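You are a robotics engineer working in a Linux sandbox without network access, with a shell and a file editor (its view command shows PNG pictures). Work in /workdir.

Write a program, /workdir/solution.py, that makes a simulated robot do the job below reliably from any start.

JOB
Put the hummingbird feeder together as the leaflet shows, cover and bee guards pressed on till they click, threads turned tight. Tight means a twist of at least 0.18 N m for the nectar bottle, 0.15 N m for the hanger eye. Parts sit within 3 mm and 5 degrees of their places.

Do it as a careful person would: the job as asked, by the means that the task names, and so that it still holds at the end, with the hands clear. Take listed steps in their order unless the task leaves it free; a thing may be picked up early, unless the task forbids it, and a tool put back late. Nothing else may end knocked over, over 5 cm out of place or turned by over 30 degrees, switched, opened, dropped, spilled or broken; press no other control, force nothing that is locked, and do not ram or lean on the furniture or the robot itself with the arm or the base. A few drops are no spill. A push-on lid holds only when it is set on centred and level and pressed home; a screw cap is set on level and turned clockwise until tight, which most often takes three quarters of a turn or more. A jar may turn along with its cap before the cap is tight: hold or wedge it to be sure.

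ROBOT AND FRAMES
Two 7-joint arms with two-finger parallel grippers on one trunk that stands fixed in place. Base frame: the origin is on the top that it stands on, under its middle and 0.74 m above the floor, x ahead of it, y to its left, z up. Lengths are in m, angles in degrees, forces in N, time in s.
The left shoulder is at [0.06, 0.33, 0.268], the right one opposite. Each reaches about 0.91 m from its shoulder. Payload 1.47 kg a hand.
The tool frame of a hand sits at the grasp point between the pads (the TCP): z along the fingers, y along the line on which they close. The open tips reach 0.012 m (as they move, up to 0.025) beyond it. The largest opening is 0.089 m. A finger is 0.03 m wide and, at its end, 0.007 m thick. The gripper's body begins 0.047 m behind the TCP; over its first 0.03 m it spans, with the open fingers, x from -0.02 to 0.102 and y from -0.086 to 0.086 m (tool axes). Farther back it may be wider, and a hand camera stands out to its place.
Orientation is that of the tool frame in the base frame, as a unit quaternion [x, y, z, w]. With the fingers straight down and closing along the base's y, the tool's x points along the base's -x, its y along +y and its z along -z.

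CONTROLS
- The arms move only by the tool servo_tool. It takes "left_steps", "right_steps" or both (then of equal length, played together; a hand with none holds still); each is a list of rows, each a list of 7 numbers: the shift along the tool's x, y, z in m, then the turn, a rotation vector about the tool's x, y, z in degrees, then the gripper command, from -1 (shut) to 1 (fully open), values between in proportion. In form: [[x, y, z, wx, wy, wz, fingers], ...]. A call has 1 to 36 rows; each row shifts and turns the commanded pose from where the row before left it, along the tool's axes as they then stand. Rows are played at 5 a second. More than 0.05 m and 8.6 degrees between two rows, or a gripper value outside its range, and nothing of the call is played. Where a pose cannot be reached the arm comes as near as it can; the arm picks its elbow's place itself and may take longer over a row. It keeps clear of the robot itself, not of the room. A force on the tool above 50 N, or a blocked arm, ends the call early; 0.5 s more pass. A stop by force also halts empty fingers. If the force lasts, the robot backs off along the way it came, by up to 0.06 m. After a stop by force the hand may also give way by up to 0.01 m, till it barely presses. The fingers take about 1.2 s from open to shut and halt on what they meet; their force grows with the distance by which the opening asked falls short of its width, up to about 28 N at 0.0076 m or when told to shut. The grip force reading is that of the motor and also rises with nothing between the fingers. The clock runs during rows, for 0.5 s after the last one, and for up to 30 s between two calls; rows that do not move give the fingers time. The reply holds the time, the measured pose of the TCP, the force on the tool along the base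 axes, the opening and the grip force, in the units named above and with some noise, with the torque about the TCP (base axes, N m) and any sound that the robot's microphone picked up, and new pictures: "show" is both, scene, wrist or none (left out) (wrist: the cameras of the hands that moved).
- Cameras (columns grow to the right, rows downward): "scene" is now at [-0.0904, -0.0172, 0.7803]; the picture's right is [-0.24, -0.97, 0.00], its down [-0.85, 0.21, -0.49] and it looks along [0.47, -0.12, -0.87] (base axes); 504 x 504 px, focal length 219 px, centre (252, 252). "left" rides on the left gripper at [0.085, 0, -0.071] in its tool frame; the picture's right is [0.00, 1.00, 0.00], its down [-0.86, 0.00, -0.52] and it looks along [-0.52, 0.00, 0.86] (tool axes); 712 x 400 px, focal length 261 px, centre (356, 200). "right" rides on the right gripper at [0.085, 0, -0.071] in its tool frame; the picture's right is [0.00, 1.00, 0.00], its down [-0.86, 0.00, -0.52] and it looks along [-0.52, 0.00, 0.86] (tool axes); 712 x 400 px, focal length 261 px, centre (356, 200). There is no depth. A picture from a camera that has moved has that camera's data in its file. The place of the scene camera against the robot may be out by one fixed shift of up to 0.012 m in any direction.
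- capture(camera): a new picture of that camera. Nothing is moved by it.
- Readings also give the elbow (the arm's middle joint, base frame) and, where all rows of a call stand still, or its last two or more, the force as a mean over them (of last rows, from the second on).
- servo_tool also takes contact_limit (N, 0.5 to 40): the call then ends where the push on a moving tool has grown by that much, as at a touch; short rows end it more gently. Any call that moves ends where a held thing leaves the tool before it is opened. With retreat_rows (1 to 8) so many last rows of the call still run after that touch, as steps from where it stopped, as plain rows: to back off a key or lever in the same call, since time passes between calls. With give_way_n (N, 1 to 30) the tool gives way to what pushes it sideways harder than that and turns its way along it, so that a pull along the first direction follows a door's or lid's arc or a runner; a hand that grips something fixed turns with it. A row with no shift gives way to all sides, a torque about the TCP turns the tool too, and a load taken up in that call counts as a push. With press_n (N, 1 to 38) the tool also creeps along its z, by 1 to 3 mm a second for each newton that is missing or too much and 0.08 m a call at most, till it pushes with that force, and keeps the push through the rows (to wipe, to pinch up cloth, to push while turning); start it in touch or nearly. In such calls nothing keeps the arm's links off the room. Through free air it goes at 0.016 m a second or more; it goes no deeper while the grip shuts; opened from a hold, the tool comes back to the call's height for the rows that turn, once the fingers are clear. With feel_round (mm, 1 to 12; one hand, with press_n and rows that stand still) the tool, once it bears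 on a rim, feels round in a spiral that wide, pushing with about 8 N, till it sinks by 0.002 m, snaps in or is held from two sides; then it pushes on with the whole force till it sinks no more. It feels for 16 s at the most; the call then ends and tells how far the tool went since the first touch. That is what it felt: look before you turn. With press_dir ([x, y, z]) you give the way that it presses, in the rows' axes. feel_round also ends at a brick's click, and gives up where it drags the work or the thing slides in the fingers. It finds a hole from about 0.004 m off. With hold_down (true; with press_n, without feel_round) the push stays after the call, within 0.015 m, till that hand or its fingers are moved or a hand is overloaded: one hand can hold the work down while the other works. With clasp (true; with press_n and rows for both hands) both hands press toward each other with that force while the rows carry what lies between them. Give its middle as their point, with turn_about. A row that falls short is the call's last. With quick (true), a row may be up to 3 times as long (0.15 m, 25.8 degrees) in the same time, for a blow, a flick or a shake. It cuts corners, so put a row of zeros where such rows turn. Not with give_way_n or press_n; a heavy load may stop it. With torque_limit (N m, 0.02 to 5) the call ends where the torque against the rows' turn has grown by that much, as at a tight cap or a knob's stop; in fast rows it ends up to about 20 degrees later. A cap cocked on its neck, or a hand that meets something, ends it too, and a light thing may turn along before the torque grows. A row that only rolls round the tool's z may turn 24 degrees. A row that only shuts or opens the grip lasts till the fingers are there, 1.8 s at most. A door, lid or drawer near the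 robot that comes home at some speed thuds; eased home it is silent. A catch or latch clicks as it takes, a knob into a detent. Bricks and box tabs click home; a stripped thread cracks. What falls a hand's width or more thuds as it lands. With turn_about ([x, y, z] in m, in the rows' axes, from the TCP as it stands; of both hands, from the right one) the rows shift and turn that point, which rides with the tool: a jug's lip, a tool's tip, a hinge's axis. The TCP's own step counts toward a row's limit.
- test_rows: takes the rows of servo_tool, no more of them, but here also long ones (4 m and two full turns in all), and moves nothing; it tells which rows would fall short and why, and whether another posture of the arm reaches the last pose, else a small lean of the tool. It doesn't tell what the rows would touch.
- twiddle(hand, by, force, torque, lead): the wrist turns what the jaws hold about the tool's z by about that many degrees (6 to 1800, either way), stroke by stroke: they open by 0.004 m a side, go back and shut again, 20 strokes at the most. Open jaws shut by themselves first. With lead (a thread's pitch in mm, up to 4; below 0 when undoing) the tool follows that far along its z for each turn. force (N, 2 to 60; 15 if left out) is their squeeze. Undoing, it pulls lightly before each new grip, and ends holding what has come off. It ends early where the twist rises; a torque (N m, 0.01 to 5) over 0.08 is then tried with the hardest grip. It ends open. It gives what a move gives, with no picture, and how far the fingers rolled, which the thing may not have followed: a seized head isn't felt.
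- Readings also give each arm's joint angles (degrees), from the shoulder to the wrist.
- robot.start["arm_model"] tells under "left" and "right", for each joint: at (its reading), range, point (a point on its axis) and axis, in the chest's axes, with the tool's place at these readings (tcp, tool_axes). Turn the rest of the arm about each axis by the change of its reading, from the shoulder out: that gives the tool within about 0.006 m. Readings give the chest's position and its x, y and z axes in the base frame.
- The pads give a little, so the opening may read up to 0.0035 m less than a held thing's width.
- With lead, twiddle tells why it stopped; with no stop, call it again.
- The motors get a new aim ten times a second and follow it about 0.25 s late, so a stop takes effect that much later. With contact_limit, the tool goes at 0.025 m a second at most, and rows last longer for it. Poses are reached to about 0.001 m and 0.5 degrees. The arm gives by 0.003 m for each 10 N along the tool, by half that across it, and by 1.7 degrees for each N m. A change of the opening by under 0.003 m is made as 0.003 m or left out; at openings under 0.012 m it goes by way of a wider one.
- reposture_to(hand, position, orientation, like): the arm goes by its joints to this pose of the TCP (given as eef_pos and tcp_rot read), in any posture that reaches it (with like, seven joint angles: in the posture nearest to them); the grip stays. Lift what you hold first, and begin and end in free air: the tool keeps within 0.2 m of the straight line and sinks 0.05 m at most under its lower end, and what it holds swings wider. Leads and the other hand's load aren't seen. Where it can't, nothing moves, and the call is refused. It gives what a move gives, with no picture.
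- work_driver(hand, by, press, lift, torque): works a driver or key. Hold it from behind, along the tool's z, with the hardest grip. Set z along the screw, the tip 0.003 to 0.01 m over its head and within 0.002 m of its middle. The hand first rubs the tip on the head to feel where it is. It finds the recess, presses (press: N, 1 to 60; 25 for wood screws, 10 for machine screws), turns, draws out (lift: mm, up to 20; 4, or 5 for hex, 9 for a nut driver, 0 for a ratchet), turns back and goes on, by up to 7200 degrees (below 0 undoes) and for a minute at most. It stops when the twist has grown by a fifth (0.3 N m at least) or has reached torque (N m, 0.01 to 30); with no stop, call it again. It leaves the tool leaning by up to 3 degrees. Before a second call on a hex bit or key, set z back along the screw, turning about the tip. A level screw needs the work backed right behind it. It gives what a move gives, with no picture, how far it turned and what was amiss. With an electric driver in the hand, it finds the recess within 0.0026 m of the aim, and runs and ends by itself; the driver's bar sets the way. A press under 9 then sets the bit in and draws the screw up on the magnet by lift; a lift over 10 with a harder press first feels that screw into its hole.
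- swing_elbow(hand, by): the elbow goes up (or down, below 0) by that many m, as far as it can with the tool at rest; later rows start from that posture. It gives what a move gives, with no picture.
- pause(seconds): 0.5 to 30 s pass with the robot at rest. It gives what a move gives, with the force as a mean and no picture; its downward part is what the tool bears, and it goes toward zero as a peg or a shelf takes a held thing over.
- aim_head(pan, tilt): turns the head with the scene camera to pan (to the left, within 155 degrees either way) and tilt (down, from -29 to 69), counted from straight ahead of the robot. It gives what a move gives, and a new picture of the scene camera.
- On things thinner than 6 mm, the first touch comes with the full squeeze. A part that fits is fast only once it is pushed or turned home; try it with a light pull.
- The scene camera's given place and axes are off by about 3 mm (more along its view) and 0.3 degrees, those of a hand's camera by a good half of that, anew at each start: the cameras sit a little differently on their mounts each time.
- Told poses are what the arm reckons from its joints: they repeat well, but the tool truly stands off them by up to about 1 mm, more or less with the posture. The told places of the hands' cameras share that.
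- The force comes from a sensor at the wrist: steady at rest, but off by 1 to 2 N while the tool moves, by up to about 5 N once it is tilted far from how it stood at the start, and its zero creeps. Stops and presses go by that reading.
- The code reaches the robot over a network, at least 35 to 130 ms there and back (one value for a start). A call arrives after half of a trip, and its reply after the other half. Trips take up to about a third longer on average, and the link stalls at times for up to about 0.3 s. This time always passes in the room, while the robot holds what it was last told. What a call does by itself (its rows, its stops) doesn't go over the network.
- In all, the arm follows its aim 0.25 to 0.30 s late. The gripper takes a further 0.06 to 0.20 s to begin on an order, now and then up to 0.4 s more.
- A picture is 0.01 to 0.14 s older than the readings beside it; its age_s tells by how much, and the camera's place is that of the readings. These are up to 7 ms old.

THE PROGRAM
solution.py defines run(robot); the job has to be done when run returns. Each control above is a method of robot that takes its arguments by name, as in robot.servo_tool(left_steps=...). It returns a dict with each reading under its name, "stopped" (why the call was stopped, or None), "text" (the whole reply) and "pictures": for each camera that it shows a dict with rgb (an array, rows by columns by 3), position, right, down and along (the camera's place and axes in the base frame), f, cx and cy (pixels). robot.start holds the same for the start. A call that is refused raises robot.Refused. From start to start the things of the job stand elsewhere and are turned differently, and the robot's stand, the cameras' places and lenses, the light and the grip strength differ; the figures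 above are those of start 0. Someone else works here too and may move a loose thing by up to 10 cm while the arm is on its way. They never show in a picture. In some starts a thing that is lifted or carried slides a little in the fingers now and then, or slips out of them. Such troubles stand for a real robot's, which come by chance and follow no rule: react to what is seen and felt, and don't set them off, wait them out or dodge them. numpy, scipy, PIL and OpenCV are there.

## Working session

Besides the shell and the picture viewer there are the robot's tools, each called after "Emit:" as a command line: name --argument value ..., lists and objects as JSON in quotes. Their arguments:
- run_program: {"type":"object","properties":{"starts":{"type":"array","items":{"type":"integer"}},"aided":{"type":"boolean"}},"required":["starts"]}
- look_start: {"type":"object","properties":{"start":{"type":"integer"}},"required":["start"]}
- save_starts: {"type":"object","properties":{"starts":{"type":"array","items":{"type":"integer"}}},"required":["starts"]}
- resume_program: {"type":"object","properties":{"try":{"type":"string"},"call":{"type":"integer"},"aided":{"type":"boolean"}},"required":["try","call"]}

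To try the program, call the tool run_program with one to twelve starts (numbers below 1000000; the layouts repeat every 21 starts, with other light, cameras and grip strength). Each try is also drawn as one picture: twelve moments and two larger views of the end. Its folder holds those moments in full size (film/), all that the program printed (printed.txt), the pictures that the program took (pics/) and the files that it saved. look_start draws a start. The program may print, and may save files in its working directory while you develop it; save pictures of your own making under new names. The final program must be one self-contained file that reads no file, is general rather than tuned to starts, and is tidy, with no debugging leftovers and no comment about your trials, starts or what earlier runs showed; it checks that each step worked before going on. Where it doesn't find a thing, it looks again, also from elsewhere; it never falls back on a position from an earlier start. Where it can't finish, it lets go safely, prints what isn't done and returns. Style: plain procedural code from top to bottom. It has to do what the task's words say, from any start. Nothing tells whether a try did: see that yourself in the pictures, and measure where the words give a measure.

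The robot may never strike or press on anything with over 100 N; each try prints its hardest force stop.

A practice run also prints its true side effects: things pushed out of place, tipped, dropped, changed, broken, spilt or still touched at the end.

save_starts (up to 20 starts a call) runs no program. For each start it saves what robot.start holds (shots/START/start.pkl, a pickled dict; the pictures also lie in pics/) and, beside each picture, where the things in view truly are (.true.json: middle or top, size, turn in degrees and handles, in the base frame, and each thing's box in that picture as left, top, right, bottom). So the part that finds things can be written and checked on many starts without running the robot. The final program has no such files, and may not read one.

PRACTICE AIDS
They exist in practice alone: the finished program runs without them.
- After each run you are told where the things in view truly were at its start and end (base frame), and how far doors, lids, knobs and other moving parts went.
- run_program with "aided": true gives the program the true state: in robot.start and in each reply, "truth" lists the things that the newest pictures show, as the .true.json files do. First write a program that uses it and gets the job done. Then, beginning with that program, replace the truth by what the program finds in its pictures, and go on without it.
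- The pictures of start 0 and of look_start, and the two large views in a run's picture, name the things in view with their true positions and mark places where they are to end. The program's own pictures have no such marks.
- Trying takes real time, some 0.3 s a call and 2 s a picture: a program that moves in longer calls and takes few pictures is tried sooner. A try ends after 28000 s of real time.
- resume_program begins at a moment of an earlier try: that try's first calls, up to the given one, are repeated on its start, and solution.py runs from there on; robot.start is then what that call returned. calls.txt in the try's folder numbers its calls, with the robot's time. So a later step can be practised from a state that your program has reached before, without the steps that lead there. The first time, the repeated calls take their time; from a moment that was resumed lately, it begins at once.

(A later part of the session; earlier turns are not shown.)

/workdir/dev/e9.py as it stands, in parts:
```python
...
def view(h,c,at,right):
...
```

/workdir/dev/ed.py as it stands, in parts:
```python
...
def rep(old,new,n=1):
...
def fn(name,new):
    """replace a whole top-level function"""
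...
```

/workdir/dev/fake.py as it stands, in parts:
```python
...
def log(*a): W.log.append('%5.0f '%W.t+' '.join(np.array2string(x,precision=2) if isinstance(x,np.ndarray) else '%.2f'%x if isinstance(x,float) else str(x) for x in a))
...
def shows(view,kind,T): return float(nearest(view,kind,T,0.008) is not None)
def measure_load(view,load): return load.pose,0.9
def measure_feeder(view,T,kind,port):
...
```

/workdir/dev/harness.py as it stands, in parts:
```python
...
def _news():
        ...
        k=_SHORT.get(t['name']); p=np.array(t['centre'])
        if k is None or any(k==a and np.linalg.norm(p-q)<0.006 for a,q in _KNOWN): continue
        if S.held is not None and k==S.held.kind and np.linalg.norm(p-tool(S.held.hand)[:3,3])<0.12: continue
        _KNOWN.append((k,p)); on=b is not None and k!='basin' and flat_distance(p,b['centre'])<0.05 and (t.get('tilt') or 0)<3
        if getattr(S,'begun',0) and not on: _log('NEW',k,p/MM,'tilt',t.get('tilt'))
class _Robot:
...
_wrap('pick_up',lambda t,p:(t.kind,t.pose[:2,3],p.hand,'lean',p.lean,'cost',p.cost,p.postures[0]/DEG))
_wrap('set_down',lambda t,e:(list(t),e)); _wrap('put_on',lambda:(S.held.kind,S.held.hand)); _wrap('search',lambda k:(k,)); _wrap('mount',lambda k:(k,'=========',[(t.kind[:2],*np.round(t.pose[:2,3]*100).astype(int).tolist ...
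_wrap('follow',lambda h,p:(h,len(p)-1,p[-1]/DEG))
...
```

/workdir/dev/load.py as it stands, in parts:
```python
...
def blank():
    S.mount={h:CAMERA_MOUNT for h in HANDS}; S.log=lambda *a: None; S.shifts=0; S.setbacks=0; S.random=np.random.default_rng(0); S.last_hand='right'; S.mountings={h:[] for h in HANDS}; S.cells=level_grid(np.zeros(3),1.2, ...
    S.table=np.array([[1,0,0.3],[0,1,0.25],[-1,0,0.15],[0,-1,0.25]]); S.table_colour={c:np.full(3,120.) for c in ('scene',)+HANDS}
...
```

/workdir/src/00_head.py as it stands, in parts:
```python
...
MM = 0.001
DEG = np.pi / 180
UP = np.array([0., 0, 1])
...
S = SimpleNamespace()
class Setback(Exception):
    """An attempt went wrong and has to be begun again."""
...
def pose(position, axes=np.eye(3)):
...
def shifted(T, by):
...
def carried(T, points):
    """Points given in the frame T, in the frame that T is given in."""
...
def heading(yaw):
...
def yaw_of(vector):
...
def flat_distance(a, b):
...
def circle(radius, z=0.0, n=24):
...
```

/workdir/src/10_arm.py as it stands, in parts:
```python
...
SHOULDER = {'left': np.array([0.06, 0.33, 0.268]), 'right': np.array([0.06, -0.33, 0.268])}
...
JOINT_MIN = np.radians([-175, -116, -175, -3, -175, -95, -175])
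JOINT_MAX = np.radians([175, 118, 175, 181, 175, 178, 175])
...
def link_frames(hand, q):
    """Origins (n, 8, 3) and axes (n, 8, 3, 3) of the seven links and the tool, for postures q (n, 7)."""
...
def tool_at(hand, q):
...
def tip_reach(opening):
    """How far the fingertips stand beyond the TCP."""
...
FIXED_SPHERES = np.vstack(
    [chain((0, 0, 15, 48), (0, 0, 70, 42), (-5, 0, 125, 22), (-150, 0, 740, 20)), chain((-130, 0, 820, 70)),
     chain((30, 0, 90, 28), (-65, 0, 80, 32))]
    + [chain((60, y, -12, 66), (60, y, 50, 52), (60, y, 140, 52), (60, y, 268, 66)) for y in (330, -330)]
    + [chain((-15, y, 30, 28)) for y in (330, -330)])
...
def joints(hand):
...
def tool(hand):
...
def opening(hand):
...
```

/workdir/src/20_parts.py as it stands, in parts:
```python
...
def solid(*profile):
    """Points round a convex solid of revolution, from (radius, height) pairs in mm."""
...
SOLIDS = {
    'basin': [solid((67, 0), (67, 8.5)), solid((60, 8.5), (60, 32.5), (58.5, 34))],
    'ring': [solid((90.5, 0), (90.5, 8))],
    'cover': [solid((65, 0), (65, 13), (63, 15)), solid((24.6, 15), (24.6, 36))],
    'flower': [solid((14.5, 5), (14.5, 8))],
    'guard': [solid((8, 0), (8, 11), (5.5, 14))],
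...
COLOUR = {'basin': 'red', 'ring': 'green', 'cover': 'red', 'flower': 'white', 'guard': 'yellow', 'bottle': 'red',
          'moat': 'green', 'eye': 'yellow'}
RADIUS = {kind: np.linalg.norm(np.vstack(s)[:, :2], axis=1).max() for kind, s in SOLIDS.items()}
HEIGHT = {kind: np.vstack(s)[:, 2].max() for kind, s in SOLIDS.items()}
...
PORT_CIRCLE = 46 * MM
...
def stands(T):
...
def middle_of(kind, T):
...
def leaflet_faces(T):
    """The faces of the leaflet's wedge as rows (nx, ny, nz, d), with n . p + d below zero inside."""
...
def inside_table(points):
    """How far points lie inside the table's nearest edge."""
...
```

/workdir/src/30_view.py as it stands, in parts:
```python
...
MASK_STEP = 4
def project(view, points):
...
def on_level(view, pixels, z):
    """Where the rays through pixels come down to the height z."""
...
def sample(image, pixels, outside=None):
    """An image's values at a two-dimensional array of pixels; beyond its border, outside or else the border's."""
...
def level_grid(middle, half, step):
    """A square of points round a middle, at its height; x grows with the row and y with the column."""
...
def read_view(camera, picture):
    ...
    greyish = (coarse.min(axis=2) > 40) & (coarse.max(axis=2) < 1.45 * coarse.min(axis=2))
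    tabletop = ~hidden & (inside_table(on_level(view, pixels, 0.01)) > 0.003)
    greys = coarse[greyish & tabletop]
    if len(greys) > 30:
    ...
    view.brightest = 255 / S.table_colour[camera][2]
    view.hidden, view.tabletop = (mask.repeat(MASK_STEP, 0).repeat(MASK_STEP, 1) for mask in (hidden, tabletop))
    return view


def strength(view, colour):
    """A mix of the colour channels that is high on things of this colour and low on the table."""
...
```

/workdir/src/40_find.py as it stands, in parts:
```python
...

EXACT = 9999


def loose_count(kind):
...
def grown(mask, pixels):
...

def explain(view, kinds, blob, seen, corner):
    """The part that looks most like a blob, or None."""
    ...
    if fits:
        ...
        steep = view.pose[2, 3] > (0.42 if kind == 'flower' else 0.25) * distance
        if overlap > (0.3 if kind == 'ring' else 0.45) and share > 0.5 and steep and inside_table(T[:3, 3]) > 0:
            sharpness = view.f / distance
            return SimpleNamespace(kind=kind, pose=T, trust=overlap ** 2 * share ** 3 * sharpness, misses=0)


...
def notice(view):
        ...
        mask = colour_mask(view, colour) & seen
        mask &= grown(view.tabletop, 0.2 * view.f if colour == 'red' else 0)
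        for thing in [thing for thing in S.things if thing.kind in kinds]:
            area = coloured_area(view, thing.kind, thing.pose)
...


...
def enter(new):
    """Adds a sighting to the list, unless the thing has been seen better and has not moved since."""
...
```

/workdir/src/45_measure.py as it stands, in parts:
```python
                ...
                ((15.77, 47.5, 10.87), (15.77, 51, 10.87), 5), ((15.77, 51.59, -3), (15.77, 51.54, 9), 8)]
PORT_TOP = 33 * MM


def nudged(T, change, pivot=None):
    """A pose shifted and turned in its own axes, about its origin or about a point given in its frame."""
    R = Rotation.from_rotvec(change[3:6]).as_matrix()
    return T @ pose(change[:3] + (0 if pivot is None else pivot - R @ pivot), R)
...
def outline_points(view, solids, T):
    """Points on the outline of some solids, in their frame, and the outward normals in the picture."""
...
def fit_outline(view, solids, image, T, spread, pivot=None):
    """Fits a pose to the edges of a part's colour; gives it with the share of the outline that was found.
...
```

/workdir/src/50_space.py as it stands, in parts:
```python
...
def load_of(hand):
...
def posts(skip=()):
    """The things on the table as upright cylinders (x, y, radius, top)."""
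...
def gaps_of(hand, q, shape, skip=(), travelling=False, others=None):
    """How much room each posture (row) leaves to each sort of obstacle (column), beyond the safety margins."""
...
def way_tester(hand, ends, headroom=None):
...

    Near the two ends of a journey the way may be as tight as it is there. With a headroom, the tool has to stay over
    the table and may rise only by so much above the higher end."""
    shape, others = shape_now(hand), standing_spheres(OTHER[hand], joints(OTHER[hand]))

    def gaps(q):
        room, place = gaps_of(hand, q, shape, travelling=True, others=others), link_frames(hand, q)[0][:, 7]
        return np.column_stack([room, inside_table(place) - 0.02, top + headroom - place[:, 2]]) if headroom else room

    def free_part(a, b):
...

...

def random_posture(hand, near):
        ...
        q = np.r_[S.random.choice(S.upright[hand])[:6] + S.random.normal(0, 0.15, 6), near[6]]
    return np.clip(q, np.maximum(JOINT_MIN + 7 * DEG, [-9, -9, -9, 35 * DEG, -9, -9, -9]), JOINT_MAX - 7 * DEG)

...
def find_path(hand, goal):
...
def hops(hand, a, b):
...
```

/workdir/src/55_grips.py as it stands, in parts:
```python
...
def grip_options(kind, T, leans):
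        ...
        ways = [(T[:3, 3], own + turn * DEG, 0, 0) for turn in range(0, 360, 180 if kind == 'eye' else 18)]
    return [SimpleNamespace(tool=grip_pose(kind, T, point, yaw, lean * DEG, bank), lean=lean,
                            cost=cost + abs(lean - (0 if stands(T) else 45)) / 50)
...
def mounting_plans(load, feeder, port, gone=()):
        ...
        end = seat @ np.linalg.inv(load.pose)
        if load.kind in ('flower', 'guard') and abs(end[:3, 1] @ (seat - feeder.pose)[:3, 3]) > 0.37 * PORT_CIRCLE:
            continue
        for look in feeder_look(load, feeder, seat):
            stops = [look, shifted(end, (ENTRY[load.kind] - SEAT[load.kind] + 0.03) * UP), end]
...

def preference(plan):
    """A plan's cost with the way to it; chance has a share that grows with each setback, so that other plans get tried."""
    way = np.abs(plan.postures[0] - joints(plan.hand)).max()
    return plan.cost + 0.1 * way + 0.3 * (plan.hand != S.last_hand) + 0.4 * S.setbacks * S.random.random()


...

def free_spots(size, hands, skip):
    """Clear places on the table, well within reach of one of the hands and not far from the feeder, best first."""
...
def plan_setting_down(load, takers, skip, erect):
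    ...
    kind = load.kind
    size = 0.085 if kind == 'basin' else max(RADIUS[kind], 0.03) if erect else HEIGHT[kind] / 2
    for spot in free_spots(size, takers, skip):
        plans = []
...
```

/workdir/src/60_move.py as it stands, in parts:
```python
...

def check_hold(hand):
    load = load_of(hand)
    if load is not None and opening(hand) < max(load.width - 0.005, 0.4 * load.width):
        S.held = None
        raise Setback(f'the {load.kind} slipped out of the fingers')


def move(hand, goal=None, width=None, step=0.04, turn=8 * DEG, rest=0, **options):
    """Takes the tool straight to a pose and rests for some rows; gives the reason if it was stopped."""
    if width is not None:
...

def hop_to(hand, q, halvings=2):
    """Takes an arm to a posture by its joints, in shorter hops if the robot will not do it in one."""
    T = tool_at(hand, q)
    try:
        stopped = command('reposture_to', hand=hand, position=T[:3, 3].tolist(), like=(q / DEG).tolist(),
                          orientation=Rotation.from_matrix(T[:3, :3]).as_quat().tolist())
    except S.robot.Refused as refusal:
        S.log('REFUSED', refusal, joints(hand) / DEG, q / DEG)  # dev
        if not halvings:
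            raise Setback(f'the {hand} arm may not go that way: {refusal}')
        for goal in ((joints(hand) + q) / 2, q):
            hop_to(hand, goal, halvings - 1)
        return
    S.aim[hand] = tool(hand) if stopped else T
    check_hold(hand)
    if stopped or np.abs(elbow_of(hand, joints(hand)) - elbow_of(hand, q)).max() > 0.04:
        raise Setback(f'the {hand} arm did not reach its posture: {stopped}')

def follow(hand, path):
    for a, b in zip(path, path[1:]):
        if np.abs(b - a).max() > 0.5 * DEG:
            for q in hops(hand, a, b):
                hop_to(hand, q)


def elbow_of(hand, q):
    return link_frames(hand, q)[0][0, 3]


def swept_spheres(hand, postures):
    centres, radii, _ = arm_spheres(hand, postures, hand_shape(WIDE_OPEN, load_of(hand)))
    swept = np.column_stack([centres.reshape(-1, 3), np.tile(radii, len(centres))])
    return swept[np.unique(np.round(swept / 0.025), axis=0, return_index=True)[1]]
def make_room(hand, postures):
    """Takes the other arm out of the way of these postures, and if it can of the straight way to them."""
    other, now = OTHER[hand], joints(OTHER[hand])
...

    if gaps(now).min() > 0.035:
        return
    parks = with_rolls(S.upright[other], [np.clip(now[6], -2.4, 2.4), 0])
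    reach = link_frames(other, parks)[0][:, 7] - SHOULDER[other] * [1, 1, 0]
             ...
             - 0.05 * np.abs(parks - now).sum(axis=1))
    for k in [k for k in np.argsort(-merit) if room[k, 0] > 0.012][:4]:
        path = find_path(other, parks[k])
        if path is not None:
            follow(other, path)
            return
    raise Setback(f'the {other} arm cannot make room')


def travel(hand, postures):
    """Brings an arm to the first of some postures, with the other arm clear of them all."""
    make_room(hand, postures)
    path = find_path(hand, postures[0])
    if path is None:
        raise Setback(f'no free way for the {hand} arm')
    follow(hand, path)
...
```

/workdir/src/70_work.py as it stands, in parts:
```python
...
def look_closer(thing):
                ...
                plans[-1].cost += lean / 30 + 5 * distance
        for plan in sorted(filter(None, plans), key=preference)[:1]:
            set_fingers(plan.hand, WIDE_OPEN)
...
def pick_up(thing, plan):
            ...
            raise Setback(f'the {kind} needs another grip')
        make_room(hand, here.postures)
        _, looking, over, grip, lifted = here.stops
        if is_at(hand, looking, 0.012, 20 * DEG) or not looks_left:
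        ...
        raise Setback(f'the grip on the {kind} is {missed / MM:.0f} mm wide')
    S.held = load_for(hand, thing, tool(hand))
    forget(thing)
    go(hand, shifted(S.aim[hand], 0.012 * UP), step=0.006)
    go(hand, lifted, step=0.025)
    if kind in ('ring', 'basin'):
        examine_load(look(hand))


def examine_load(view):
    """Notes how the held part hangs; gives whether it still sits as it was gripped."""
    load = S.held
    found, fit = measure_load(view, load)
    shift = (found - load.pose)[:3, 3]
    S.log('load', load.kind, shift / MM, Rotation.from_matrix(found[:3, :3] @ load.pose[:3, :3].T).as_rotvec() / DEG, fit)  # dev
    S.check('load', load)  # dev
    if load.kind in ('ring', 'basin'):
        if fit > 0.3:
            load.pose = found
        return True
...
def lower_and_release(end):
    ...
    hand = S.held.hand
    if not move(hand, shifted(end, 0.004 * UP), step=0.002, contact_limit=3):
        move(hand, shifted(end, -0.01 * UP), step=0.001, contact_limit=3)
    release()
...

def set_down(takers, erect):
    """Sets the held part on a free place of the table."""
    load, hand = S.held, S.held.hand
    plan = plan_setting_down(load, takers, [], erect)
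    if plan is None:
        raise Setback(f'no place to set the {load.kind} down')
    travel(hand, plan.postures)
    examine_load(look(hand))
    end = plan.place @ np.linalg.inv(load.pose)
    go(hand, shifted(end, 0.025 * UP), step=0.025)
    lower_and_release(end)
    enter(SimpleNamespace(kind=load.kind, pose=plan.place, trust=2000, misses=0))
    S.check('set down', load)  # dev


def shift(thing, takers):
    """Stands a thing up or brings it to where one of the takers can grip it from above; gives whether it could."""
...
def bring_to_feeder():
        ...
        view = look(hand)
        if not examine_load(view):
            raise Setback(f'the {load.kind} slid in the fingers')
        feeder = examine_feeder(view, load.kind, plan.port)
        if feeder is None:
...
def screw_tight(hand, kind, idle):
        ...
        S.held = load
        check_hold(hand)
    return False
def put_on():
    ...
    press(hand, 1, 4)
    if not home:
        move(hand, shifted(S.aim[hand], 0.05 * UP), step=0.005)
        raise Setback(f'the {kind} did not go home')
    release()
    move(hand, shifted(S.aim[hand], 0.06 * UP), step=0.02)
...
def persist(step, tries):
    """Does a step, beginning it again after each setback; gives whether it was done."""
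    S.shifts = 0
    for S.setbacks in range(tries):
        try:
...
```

```bash
cd /workdir; cat > tmp/e1.py <<'E'
import sys; sys.path.insert(0,'dev'); from ed import *
# ---- flowers, table edge
rep('''    tabletop = ~hidden & (inside_table(on_level(view, pixels, 0.01)) > 0.003)
''','''    inside = inside_table(on_level(view, pixels, 0.01))
    tabletop = ~hidden & (inside > 0.003)
''')
rep('''    view.hidden, view.tabletop = (mask.repeat(MASK_STEP, 0).repeat(MASK_STEP, 1) for mask in (hidden, tabletop))
''','''    view.hidden, view.tabletop, view.inside = (image.repeat(MASK_STEP, 0).repeat(MASK_STEP, 1)
                                               for image in (hidden, tabletop, inside))
''')
rep('''        mask &= grown(view.tabletop, 0.2 * view.f if colour == 'red' else 0)
''','''        mask &= grown(view.tabletop, 0.2 * view.f) if colour == 'red' else view.inside > -OVERHANG[colour]
''')
rep('''EXACT = 9999
''','''EXACT = 9999
OVERHANG = {'green': 0.02, 'yellow': 0.015, 'white': 0.03}
''')
rep('''def explain(view''','''def has_hole(view, T):
    """Whether a white patch stands out from the table and is dark in the middle, as a flower is."""
    def blue(points):
        return sample(view.rgb[..., 2], project(view, carried(T, points)))

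    pixel = np.linalg.norm(T[:3, 3] - view.pose[:3, 3]) / view.f
    petals, round_it = (np.median(blue(circle(r, z)[None])) for r, z in ((0.01, 0.008), (0.018 + 1.5 * pixel, 0.004)))
    return blue(level_grid(0.008 * UP, 0.003, 0.001)).min() < 0.75 * petals and petals > 1.12 * round_it


def explain(view''')
rep('''            continue
        fits.append((fit, kind))
''','''            continue
        if kind != 'flower' or has_hole(view, fit[2]):
            fits.append((fit, kind))
''')
rep('''        if overlap > (0.3 if kind == 'ring' else 0.45) and share > 0.5 and steep and inside_table(T[:3, 3]) > 0:
''','''        alike = overlap > 0.3 and share > 0.35 if kind == 'ring' else overlap > 0.45 and share > 0.5
        if alike and steep and inside_table(middle_of(kind, T)) > -0.015:
''')
# ---- slides
fn('measure_load','''def measure_hanging(view, load):
    """How a ring or basin that is held by its rim hangs in the tool's frame, and how well that fits the picture."""
    solids, pads = [carried(load.pose, s) for s in SOLIDS[load.kind]], (tip_reach(load.width) - 0.005) * UP
    image, spread = strength(view, COLOUR[load.kind]), [0.002, 0.001, 0.002, 0.1, 0.08, 0.02]
    fits = [fit_outline(view, solids, image, nudged(view.tool, np.r_[0, 0, 0, sag * DEG, 0, 0], pads), spread, pads)
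            for sag in (0, -6, 6, -12, 12, -18, 18)]
    T, share = max(fits, key=lambda fit: fit[1])
    return np.linalg.inv(view.tool) @ T @ load.pose, share


def measure_slide(view, load):
    """How far a part that is held from above has slid along the fingers; zero unless the picture is clear about it."""
    mark, facing = SLIDE_MARKS[load.kind]
    points, normals = outline_points(view, [mark], view.tool @ load.pose)
    used = (normals[:, 1] * facing if facing else np.abs(normals[:, 1])) > 0.5
    slides = np.arange(-12, 12.1, 0.5) * MM
    pixels = project(view, carried(view.tool, carried(load.pose, points[used]) + slides[:, None, None] * UP))
    image = -np.log(view.rgb.mean(axis=2) + 0.1) if load.kind == 'flower' else strength(view, COLOUR[load.kind])
    fall = sample(image, pixels - 1.2 * normals[used]) - sample(image, pixels + 1.2 * normals[used])
    merit = np.sqrt(np.maximum(fall, 0)).mean(axis=1)
    S.log('slide', load.kind, slides[merit.argmax()] / MM, merit.max(), merit[np.abs(slides) < 2.6 * MM].max())  # dev
    return slides[merit.argmax()] * (merit[np.abs(slides) < 2.6 * MM].max() < 0.8 * merit.max())''')
rep('''PORT_TOP = 33 * MM
''','''PORT_TOP = 33 * MM

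# An edge of each held part that the hand's camera sees well: its upper side (-1), its lower side (1) or both (0).
SLIDE_MARKS = {'cover': (SOLIDS['cover'][0], 0), 'flower': (solid((5.1, 8)), 1), 'guard': (SOLIDS['guard'][0], 0),
               'bottle': (solid((26, 119)), -1), 'moat': (solid((27, 2.3), (27, 14)), 0), 'eye': (solid((11, 2.5)), -1)}
''')
fn('examine_load','''def examine_load(view):
    """Notes how the held part sits in the fingers; one that has slid has to be gripped anew."""
    load = S.held
    S.check('load', load)  # dev
    if load.kind in ('ring', 'basin'):
        found, fit = measure_hanging(view, load)
        load.pose = found if fit > 0.3 else load.pose
    elif slide := measure_slide(view, load):
        load.pose = shifted(load.pose, slide * UP)
        raise Setback(f'the {load.kind} slid in the fingers')''')
rep('''        if not examine_load(view):
            raise Setback(f'the {load.kind} slid in the fingers')
''','''        examine_load(view)
''')
fn('check_hold','''def check_hold(hand):
    """Raises a setback if the part in a hand is gone, or is caught somewhere else in the fingers."""
    load = load_of(hand)
    if load is not None and opening(hand) < load.width - 0.0027:
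        load.width = 0
        set_fingers(hand, 0)
        load.width = opening(hand)
        S.held = load if load.width > 0.002 else None
        raise Setback(f'the {load.kind} slipped')''')
rep('''    S.held = load_for(hand, thing, tool(hand))
''','''    S.held = load_for(hand, thing, tool(hand))
    S.held.width = opening(hand)
''')
# ---- travel
fn('hop_to','''def hop_to(hand, q, halvings=2):
    """Takes an arm to a posture by its joints, in shorter hops or by rows if it must; gives whether it is there."""
    T = tool_at(hand, q)
    try:
        stopped = command('reposture_to', hand=hand, position=T[:3, 3].tolist(), like=(q / DEG).tolist(),
                          orientation=Rotation.from_matrix(T[:3, :3]).as_quat().tolist())
        S.aim[hand] = tool(hand) if stopped else T
        check_hold(hand)
        if stopped:
            raise Setback(f'the {hand} arm was stopped on its way: {stopped}')
    except S.robot.Refused:
        S.log('REFUSED', joints(hand) / DEG, q / DEG)  # dev
        if halvings:
            return all(hop_to(hand, goal, halvings - 1) for goal in ((joints(hand) + q) / 2, q))
        go(hand, T, step=0.02, turn=5 * DEG)
    return np.abs(link_frames(hand, joints(hand))[0] - link_frames(hand, q)[0]).max() < 0.04''')
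fn('follow','''def follow(hand, path):
    """Gives whether the arm kept to the path up to its end."""
    legs = [(a, b) for a, b in zip(path, path[1:]) if np.abs(b - a).max() > 0.5 * DEG]
    return all(hop_to(hand, q) for a, b in legs for q in hops(hand, a, b))


def reach_posture(hand, q):
    """Takes an arm to a posture by a free way, seeking a new one if it strays; gives whether it got there."""
    for _ in range(3):
        path = find_path(hand, q)
        if path is None or follow(hand, path):
            return path is not None
        S.log('STRAYED', hand, joints(hand) / DEG)  # dev
    return False''')
fn('elbow_of','')
rep('''    for k in [k for k in np.argsort(-merit) if room[k, 0] > 0.012][:4]:
        path = find_path(other, parks[k])
        if path is not None:
            follow(other, path)
            return
    raise Setback(f'the {other} arm cannot make room')''','''    return any(reach_posture(other, parks[k]) for k in [k for k in np.argsort(-merit) if room[k, 0] > 0.012][:4])''')
rep('''    if gaps(now).min() > 0.035:
        return
''','''    if gaps(now).min() > 0.035:
        return True
''')
rep('''    """Takes the other arm out of the way of these postures, and if it can of the straight way to them."""''','''    """Takes the other arm clear of these postures and, if it can, of the way to them; gives whether there is room."""''')
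fn('travel','''def travel(hand, postures):
    """Brings an arm to the first of some postures, with the other arm clear of them all."""
    if not (make_room(hand, postures) and reach_posture(hand, postures[0])):
        S.dead_ends.append((hand, postures[0]))
        raise Setback(f'no free way for the {hand} arm')
    S.last_hand = hand''')
rep('''        make_room(hand, here.postures)
''','''        if not make_room(hand, here.postures):
            raise Setback(f'no room for the {hand} arm')
''')
fn('preference','''def preference(plan):
    """A plan's cost with the way to it; chance has a share that grows with each setback, so that others get tried."""
    way = np.abs(plan.postures[0] - joints(plan.hand)).max()
    failed = sum(hand == plan.hand and np.abs(q - plan.postures[0]).max() < 0.5 for hand, q in S.dead_ends)
    return plan.cost + 0.1 * way + 0.3 * (plan.hand != S.last_hand) + 2 * failed + 0.4 * S.setbacks * S.random.random()''')
rep('''    S.shifts = 0
    for S.setbacks''','''    S.shifts, S.dead_ends = 0, []
    for S.setbacks''')
rep('''        room, place = gaps_of(hand, q, shape, travelling=True, others=others), link_frames(hand, q)[0][:, 7]
        return np.column_stack([room, inside_table(place) - 0.02, top + headroom - place[:, 2]]) if headroom else room
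''','''        wrist, place = link_frames(hand, q)[0][:, [5, 7]].transpose(1, 0, 2)
        room = [gaps_of(hand, q, shape, travelling=True, others=others), flat_distance(wrist, SHOULDER[hand]) - 0.11]
        return np.column_stack(room + ([inside_table(place) - 0.02, top + headroom - place[:, 2]] if headroom else []))
''')
rep('''    Near the two ends of a journey the way may be as tight as it is there. With a headroom, the tool has to stay over
    the table and may rise only by so much above the higher end."""''','''    The wrist has to stay off the first joint's axis. With a headroom, the tool has to stay over the table and may
    rise only by so much above the higher end. Near the two ends of a journey the way may be as tight as it is there."""''')
rep('''np.clip(q, np.maximum(JOINT_MIN + 7 * DEG, [-9, -9, -9, 35 * DEG, -9, -9, -9]), JOINT_MAX - 7 * DEG)''','''np.clip(q, np.maximum(JOINT_MIN + 7 * DEG, [-9, -55 * DEG, -9, 35 * DEG, -9, -9, -9]), JOINT_MAX - 7 * DEG)''')
# ---- set down
fn('set_down','''def set_down(takers, erect):
    """Sets the held part on a free place of the table."""
    load, hand = S.held, S.held.hand
    for _ in range(3):
        plan = plan_setting_down(load, takers, [], erect)
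        if plan is None:
            break
        travel(hand, plan.postures)
        look(hand)
        if room_round(plan.place[None, :3, 3], []) > footprint(load.kind, erect):
            go(hand, shifted(plan.stops[1], 0.025 * UP), step=0.01, contact_limit=8)
            lower_and_release(plan.stops[1])
            enter(SimpleNamespace(kind=load.kind, pose=plan.place, trust=2000, misses=0))
            S.feeder_yaw = yaw_of(plan.place[:3, 0]) if load.kind == 'basin' else S.feeder_yaw
            return
    raise Setback(f'no place to set the {load.kind} down')''')
rep('''    if not move(hand, shifted(end, 0.004 * UP), step=0.002, contact_limit=3):
        move(hand, shifted(end, -0.01 * UP), step=0.001, contact_limit=3)''','''    if not move(hand, shifted(end, 0.004 * UP), step=0.002, contact_limit=3):
        move(hand, shifted(end, -0.012 * UP), step=0.001, contact_limit=3)''')
fn('free_spots','''def footprint(kind, erect):
    """The radius that a part takes up on the table."""
    return RADIUS['ring'] if kind == 'basin' else max(RADIUS[kind], 0.03) if erect else HEIGHT[kind] / 2


def room_round(points, skip):
    """How far points of the table are from the things on it."""
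    x, y, radius, _ = posts(skip).T
    return (np.hypot(points[:, :1] - x, points[:, 1:2] - y) - radius).min(axis=1)


def free_spots(size, hands, skip):
    """Clear places on the table, well within reach of one of the hands and not far from the feeder, best first."""
    grid, faces, feet = S.cells, leaflet_faces(S.leaflet), FIXED_SPHERES[FIXED_SPHERES[:, 2] < 0.3, :3]
    room = np.min([room_round(grid, skip), flat_distance(grid[:, None], grid[~S.seen]).min(axis=1, initial=9),
                   (grid @ faces[:, :3].T + faces[:, 3]).max(axis=1) - 0.04, inside_table(grid) - 0.02,
                   flat_distance(grid[:, None], feet).min(axis=1) - 0.1], axis=0)
    reach = np.min([np.abs(flat_distance(grid, SHOULDER[hand]) - 0.47) for hand in hands], axis=0)
    cost = (10 * np.maximum(reach - 0.1, 0) + 15 * np.maximum(size + 0.07 - room, 0) + flat_distance(grid, S.site)
            + 5 * np.maximum(0.2 - inside_table(grid), 0))
    spots = []
    for k in np.argsort(cost):
        if room[k] > size + 0.012 and len(spots) < 14 and all(flat_distance(grid[k], p) > 0.06 for p in spots):
            spots.append(grid[k])
    return spots''')
rep('''    size = 0.085 if kind == 'basin' else max(RADIUS[kind], 0.03) if erect else HEIGHT[kind] / 2
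    for spot in free_spots(size, takers, skip):''','''    for spot in free_spots(footprint(kind, erect), takers, skip):''')
rep("room_round(plan.place[None, :3, 3], [])","room_round(middle_of(load.kind, plan.place)[None], [])[0]")
# ---- off-centre grips
rep('''    return [SimpleNamespace(tool=grip_pose(kind, T, point''','''    if kind in ('flower', 'guard') and stands(T):
        ways += [(point + off * heading(yaw), yaw, 0, 0.7) for point, yaw, _, _ in ways for off in (-0.007, 0.007)]
    return [SimpleNamespace(tool=grip_pose(kind, T, point''')
rep('''        if load.kind in ('flower', 'guard') and abs(end[:3, 1] @ (seat - feeder.pose)[:3, 3]) > 0.37 * PORT_CIRCLE:
            continue
''','''        outward = (end - feeder.pose)[:3, 3] * [1, 1, 0] / PORT_CIRCLE
        if load.kind in ('flower', 'guard') and (abs(end[:3, 1] @ outward) > 0.37 or np.linalg.norm(outward) < 0.95):
            continue
''')
rep('''    if not home:
        move(hand, shifted(S.aim[hand], 0.05 * UP), step=0.005)''','''    if not home:
        if kind in TIGHT:
            roll(hand, -40)
        move(hand, shifted(S.aim[hand], 0.05 * UP), step=0.005)''')
E
python tmp/e1.py; cat dev/ed.py; sed -i 's/S.shifts=0; S.setbacks=0;/S.shifts=0; S.dead_ends=[]; S.setbacks=0;/' dev/load.py; grep -n "elbow_of\|measure_load\|examine_load" -r src dev/fake.py dev/harness.py; sed -n 1,200p dev/fake.py | cut -c1-220
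```

```text
import glob
def rep(old,new,n=1):
    hits=[f for f in sorted(glob.glob('/workdir/src/[0-9]*.py'))+['/workdir/dev/harness.py'] if old in open(f).read()]
    assert len(hits)==1,(hits,old[:70])
    s=open(hits[0]).read(); assert s.count(old)==n,(s.count(old),old[:70])
    open(hits[0],'w').write(s.replace(old,new))
def fn(name,new):
    """replace a whole top-level function"""
    import re
    for f in sorted(glob.glob('/workdir/src/[0-9]*.py')):
        s=open(f).read(); m=re.search(r'^def %s\(.*?(?=^\n\n\S|\Z)'%name,s,re.S|re.M)
        if m:
            tail=s[m.end():]
            body=new.strip('\n')+'\n' if new.strip() else ''
            if not body: tail=tail[2:]
            elif not tail: body+='\n\n'
            open(f,'w').write(s[:m.start()]+body+tail); return
    assert 0,name
src/70_work.py:85:        examine_load(look(hand))
src/70_work.py:88:def examine_load(view):
src/70_work.py:224:        examine_load(view)
dev/fake.py:131:def measure_load(view,load): return load.pose,0.9
# offline logic test: python fake.py seed...   (seed<21: true layout; else a shuffled layout with troubles)
import os; os.environ['OMP_NUM_THREADS']=os.environ['OPENBLAS_NUM_THREADS']='1'
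exec(open('/workdir/dev/load.py').read())
cv2.setNumThreads(1)
import copy, traceback, io, contextlib
W=SimpleNamespace()
def size_of(t): return [(t.pose[:3,3],RADIUS[t.kind])] if stands(t.pose) else [(carried(t.pose,z*HEIGHT[t.kind]*UP),RADIUS[t.kind]) for z in (0.1,0.3,0.5,0.7,0.9)]
def room_for(t,others):
    g=[]; F=leaflet_faces(W.leaflet); low=FIXED_SPHERES[FIXED_SPHERES[:,2]<0.1]
    for p,r in size_of(t):
        p=p*[1,1,0]
        g+=[(W.table[:,2]-W.table[:,:2]@p[:2]).min()-r,(F[:,:3]@p+F[:,3]).max()-r-0.02,(flat_distance(low[:,:3],p)-low[:,3]).min()-r+0.01]
        g+=[flat_distance(p,p2)-r-(0.0905 if o.kind=='basin' and W.on else r2) for o in others if o is not t for p2,r2 in size_of(o)]
    return min(g)
def far(t): return min(flat_distance(middle_of(t.kind,t.pose),SHOULDER[h]) for h in HANDS)
def newpose(kind,p,rng):
    y=rng.uniform(0,7); return lying(kind,p,y) if kind in('bottle','eye') else upright(np.r_[p[:2],0],y)
def make(seed):
    rng=W.rng=np.random.default_rng(seed); L=seed%21; world(L); W.table,W.leaflet,W.things=S.table,S.leaflet,S.things; W.on=[]
    if seed>=21:
        old=[middle_of(t.kind,t.pose) for t in W.things]; new=[]
        for t in sorted(W.things,key=lambda t:-RADIUS[t.kind]):
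            for _ in range(3000):
                p=(middle_of(t.kind,t.pose) if t.kind=='basin' else old[rng.integers(len(old))])+rng.normal(0,0.07,3); t.pose=newpose(t.kind,p,rng)
                if room_for(t,new)>0.025 and far(t)<0.8: break
            new.append(t)
    r=rawviews(L)[0][1]; W.q={h:np.radians(r[h+'_joint angles']) for h in HANDS}; W.cmd={h:tool_at(h,W.q[h]) for h in HANDS}
    W.w=dict.fromkeys(HANDS,WIDE_OPEN); W.held=None; W.t=0; W.calls=0; W.pics=0; W.log=[]; W.twist=0; W.hits={}; W.high=0; W.sunk=0
    W.moves=set(rng.choice(40,2)) if seed>=21 else set(); W.slip=0.01 if seed>=21 and rng.random()<0.4 else 0
    W.scene={i:rawviews(L)[k][0] for i,k in ((None,0),(110,3),(-110,4),(0,5))}; W.pan=0
def log(*a): W.log.append('%5.0f '%W.t+' '.join(np.array2string(x,precision=2) if isinstance(x,np.ndarray) else '%.2f'%x if isinstance(x,float) else str(x) for x in a))
def basin(): return next((t for t in W.things if t.kind=='basin'),None)
def truthful(f):
    keep=S.table,S.leaflet,S.things,S.mounted; S.table,S.leaflet,S.things,S.mounted=W.table,W.leaflet,W.things,W.on
    try: return f()
    finally: S.table,S.leaflet,S.things,S.mounted=keep
def collide(h,q,travel):
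    p=tool_at(h,q[-1])[:3,3]; skip=[] if travel else [t for t in W.things if flat_distance(middle_of(t.kind,t.pose),p)<RADIUS[t.kind]+0.04]
    g=truthful(lambda:gaps_of(h,q,hand_shape(W.w[h],W.held if W.held and W.held.hand==h else None),skip,False,standing_spheres(OTHER[h],W.q[OTHER[h]]))).min(0)
    for n,x,lim in zip('wall leaflet floor things self fixed ownbase other'.split(),g,(0.008,0.015,0.06,0.003,0.01,0.005,0.005,0.03)):
        if x<-lim: W.hits[n]=min(W.hits.get(n,0),round(float(x+lim),3)); log('HIT',n,h,float(x+lim),p)
def drop(h):
    ld=W.held; T=tool_at(h,W.q[h])@ld.pose; W.held=None; b=basin()
    if b and T[2,2]>0.99 and abs(T[2,3]-SEAT.get(ld.kind,9))<0.012 and seat_here(ld.kind,T): 
        if ld.kind in TIGHT and W.twist==0: W.loose=ld; W.screwed=T; return
        W.on.append((ld.kind,np.linalg.inv(b.pose)@T)); W.twist=0; W.sunk=0; return
    t=SimpleNamespace(kind=ld.kind,pose=upright(T[:3,3]*[1,1,0],yaw_of(T[:3,0])) if T[2,2]>0.95 else lying(ld.kind,middle_of(ld.kind,T),yaw_of(T[:3,2])) if ld.kind in LYING_HEIGHT else upright(T[:3,3]*[1,1,0]))
    if carried(T,np.vstack(SOLIDS[ld.kind]))[:,2].min()>0.01:
        for k in range(999):
            t.pose=newpose(t.kind,T[:3,3]+W.rng.normal(0,0.01+k*0.001,3),W.rng)
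            if room_for(t,W.things)>0.005: break
        log('FELL',t.kind,T[:3,3],t.pose[:3,3])
    W.things.append(t)
def seat_here(kind,T):
    b=basin()
    if b is None or kind=='basin': return False
    return min(flat_distance(T[:3,3],port_pose(b.pose,k,0)[:3,3] if kind in('flower','guard') else b.pose[:3,3]) for k in range(5))<0.003
class Refused(Exception): pass
class Fake:
    Refused=Refused
    def read(s,stopped=None,text='',pics=None):
        r=dict(t=W.t,stopped=stopped,text=text,pictures=pics or {}); W.calls+=1
        if W.calls>4000: raise RuntimeError('too many calls')
        for h in HANDS:
            T=tool_at(h,W.q[h]); r.update({h+'_eef_pos':T[:3,3],h+'_tcp_rot':Rotation.from_matrix(T[:3,:3]).as_quat(),h+'_joint angles':W.q[h]/DEG,h+'_gripper_width':W.w[h],h+'_ft_torque':[0,0,W.twist],h+'_wrist_force':[
        return r
    def pic(s,cam):
        W.pics+=1
        if cam=='scene':
            c=W.scene[0]; R=turn_about_axis(2,W.pan*DEG); o=np.array([-0.15,0,0])
            return dict(rgb=np.full((504,504,3),120,np.uint8),f=219,cx=252,cy=252,position=o+R@(c['position']-o),right=R@c['right'],down=R@c['down'],along=R@c['along'])
        return dict(rgb=np.full((400,712,3),120,np.uint8),f=261,cx=356,cy=200)
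    def capture(s,camera):
        if W.pics-14 in W.moves and S.held is None:
            p=tool_at(camera,W.q[camera])[:3,3]; t=min(W.things,key=lambda t:flat_distance(t.pose[:3,3],p)); old=t.pose
            for _ in range(99):
                t.pose=shifted(old,heading(W.rng.uniform(0,7))*W.rng.uniform(0.04,0.1))
                if room_for(t,W.things)>0.02 and far(t)<0.8 and not(t.kind=='basin' and W.on): log('MOVED',t.kind,t.pose[:3,3]); break
            else: t.pose=old
        return dict(pictures={camera:s.pic(camera)})
    def aim_head(s,pan,tilt): W.pan=pan; W.t+=2; return s.read(pics={'scene':s.pic('scene')})
    def slip(s,h):
        if W.held and W.held.hand==h and W.rng.random()<W.slip*3: drop(h); W.w[h]=0; return 'the held thing left the tool'
    def reposture_to(s,hand,position,orientation,like):
        q=np.radians(like); line=joint_line(W.q[hand],q); collide(hand,line,True); W.t+=0.8+np.abs(q-W.q[hand]).max()/0.9
        if W.held and W.held.hand==hand: W.high=max(W.high,link_frames(hand,line)[0][:,7,2].max())
        W.q[hand]=q; W.cmd[hand]=tool_at(hand,q); return s.read(s.slip(hand))
    def put(s,h,T):
        q=steered(h,W.q[h][None],T)[0]
        if (q>JOINT_MIN).all() and (q<JOINT_MAX).all(): W.q[h]=q; return True
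    def servo_tool(s,left_steps=None,right_steps=None,contact_limit=None,press_n=None,torque_limit=None):
        h='left' if left_steps else 'right'; rows=left_steps or right_steps; stopped=None; text=''; qs=[W.q[h]]; W.t+=0.6; ld=W.held if W.held and W.held.hand==h else None
        for row in rows:
            assert np.linalg.norm(row[:3])<=0.05 and (np.linalg.norm(row[3:6])<=8.6 or (abs(row[3])+abs(row[4])<1e-3 and abs(row[5])<=24) or log('BIGTURN',row)),row
            W.t+=0.2; T=W.cmd[h]=W.cmd[h]@pose(row[:3],Rotation.from_rotvec(np.radians(row[3:6])).as_matrix())
            if ld:
                P=T@ld.pose; k=ld.kind; seated=seat_here(k,P)
                if seated and press_n and k in CLICK_FORCE and press_n>=20 and not W.sunk: W.sunk=LAST_WAY[k]; text='snap'
                if seated and press_n and k in TIGHT:
                    W.sunk=min(LAST_WAY[k],W.sunk+row[5]/360*0.004)
                    if W.sunk==LAST_WAY[k]: W.twist=0.3; stopped='torque' if torque_limit else None
                gap=P[2,3]-(SEAT[k]+LAST_WAY[k]*(k!='ring')-W.sunk) if seated else carried(P,np.vstack(SOLIDS[k]))[:,2].min()
                if press_n or (gap<-1e-4 and contact_limit): T=W.cmd[h]=shifted(T,-min(gap,0.01)*UP); stopped=stopped or (None if press_n else 'touch')
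            if not s.put(h,T): log('SHORT',h,T[:3,3],W.q[h]/DEG)
            qs.append(W.q[h])
            if stopped: break
        want=(rows[-1][6]+1)/2*WIDE_OPEN; T=tool_at(h,W.q[h]); collide(h,np.array(qs),False)
        if ld and want>ld.width: drop(h); ld=None
        if not ld:
            W.w[h]=want
            if want==0 and getattr(W,'loose',None): W.held=W.loose; W.loose=None; W.held.pose=np.linalg.inv(T)@W.screwed; W.w[h]=W.held.width
            elif want==0:
                for t in W.things:
                    if any(np.abs(o.tool-T)[:3,3].max()<0.005 for o in grip_options(t.kind,t.pose,[round(np.arcsin(np.clip(T[2,0],-1,1))/DEG),W.lean])):
                        W.held=load_for(h,t,T); W.w[h]=W.held.width; W.things=[x for x in W.things if x is not t]; break
        if stopped: W.cmd[h]=T
        return s.read(stopped,text)
def all_parts(): return [(t.kind,t.pose) for t in W.things]+[(k,basin().pose@T) for k,T in W.on]
def colour_mask(view,colour):
    m=np.zeros(view.rgb.shape[:2],bool)
    for k,T in all_parts():
        if COLOUR[k]==colour: m|=silhouette(view,SOLIDS[k],T)&~(silhouette(view,RING_HOLE,T) if k=='ring' else np.False_)
    return m
def nearest(view,kind,T,d):
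    for k,P in all_parts():
        if k==kind and np.linalg.norm(middle_of(k,P)-middle_of(k,T))<d and np.abs(project(view,middle_of(k,P))/view.centre-1).max()<0.9: return P
def has_socket(view,T): return nearest(view,'cover',T,0.05) is not None
def measure(view,kind,T,reach):
    P=nearest(view,kind,T,0.012); return (T,0) if P is None else (P,0.9)
def shows(view,kind,T): return float(nearest(view,kind,T,0.008) is not None)
def measure_load(view,load): return load.pose,0.9
def measure_feeder(view,T,kind,port):
    P=basin().pose
    if flat_distance(P[:3,3],T[:3,3])>0.012: return None
    top=[x for k,x in W.on if k in('ring','cover')]
    if top:
        P=upright(P[:3,3],yaw_of(T[:3,0])+wrapped(yaw_of((P@top[-1])[:3,0])-yaw_of(T[:3,0]),FIFTH))
        W.on[:]=[(k,np.linalg.inv(P)@basin().pose@x) for k,x in W.on]; basin().pose=P; return P
    return upright(P[:3,3],yaw_of(T[:3,0]))
def calibrate(hand,view): pass
def find_table(v): return W.table
def find_leaflet(v): return W.leaflet
def _wrap(name,show):
    f=globals()[name]
    def g(*a,**k):
        log('>',name,*show(*a,**k))
        try: return f(*a,**k)
        except Setback as e:
            if not getattr(e,'told',0):
                log('SETBACK',e); e.told=1; W.setbacks.append(str(e)); pickle.dump({a:b for a,b in vars(S).items() if a not in('robot','log','check')},open('/workdir/tmp/fake/%d_%d.pkl'%(W.seed,len(W.setbacks)),'wb'))
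            raise
    globals()[name]=g
def _pk(t,p): W.lean=p.lean; return t.kind,t.pose[:2,3],p.hand,'lean',p.lean,'cost',float(p.cost),(p.postures[0]/DEG).astype(int)
_wrap('pick_up',_pk); _wrap('set_down',lambda t,e:(list(t),e)); _wrap('put_on',lambda:(S.held.kind,S.held.hand)); _wrap('search',lambda k:(k,)); _wrap('mount',lambda k:(k,'=====')); _wrap('shift',lambda t,h:(t.kind,t.pos
_wrap('follow',lambda h,p:(h,len(p)-1,(p[-1]/DEG).astype(int)))
def trial(seed):
    make(seed); W.seed=seed; W.setbacks=[]; W.loose=None; R=Fake(); R.start=R.read(pics={c:R.pic(c) for c in CAMERAS}); S.log=S.check=lambda *a:None; t0=time.process_time(); out=io.StringIO()
    try:
        with contextlib.redirect_stdout(out): run(R)
    except Exception: log(traceback.format_exc()); W.setbacks.append('EXC '+traceback.format_exc().strip().split('\n')[-1][:80])
    open('/workdir/tmp/fake/%d.txt'%seed,'w').write('\n'.join(W.log)+'\n')
    sb={}; [sb.__setitem__(x,sb.get(x,0)+1) for x in W.setbacks]
    return '%d %s n=%d t=%.0f cpu=%.0f high=%.2f shifts=%d search=%d %s %s'%(seed,'ok' if len(W.on)==15 else 'FAIL',len(W.on),W.t,time.process_time()-t0,W.high,sum('> shift' in l for l in W.log),sum('> search' in l for l
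if __name__=='__main__':
    os.makedirs('/workdir/tmp/fake',exist_ok=True)
    from multiprocessing import Pool
    seeds=[s for a in sys.argv[1:] for s in (range(*map(int,a.split(':'))) if ':' in a else [int(a)])]
    with Pool(2) as p:
        for r in p.imap(trial,seeds): print(r,flush=True)
```

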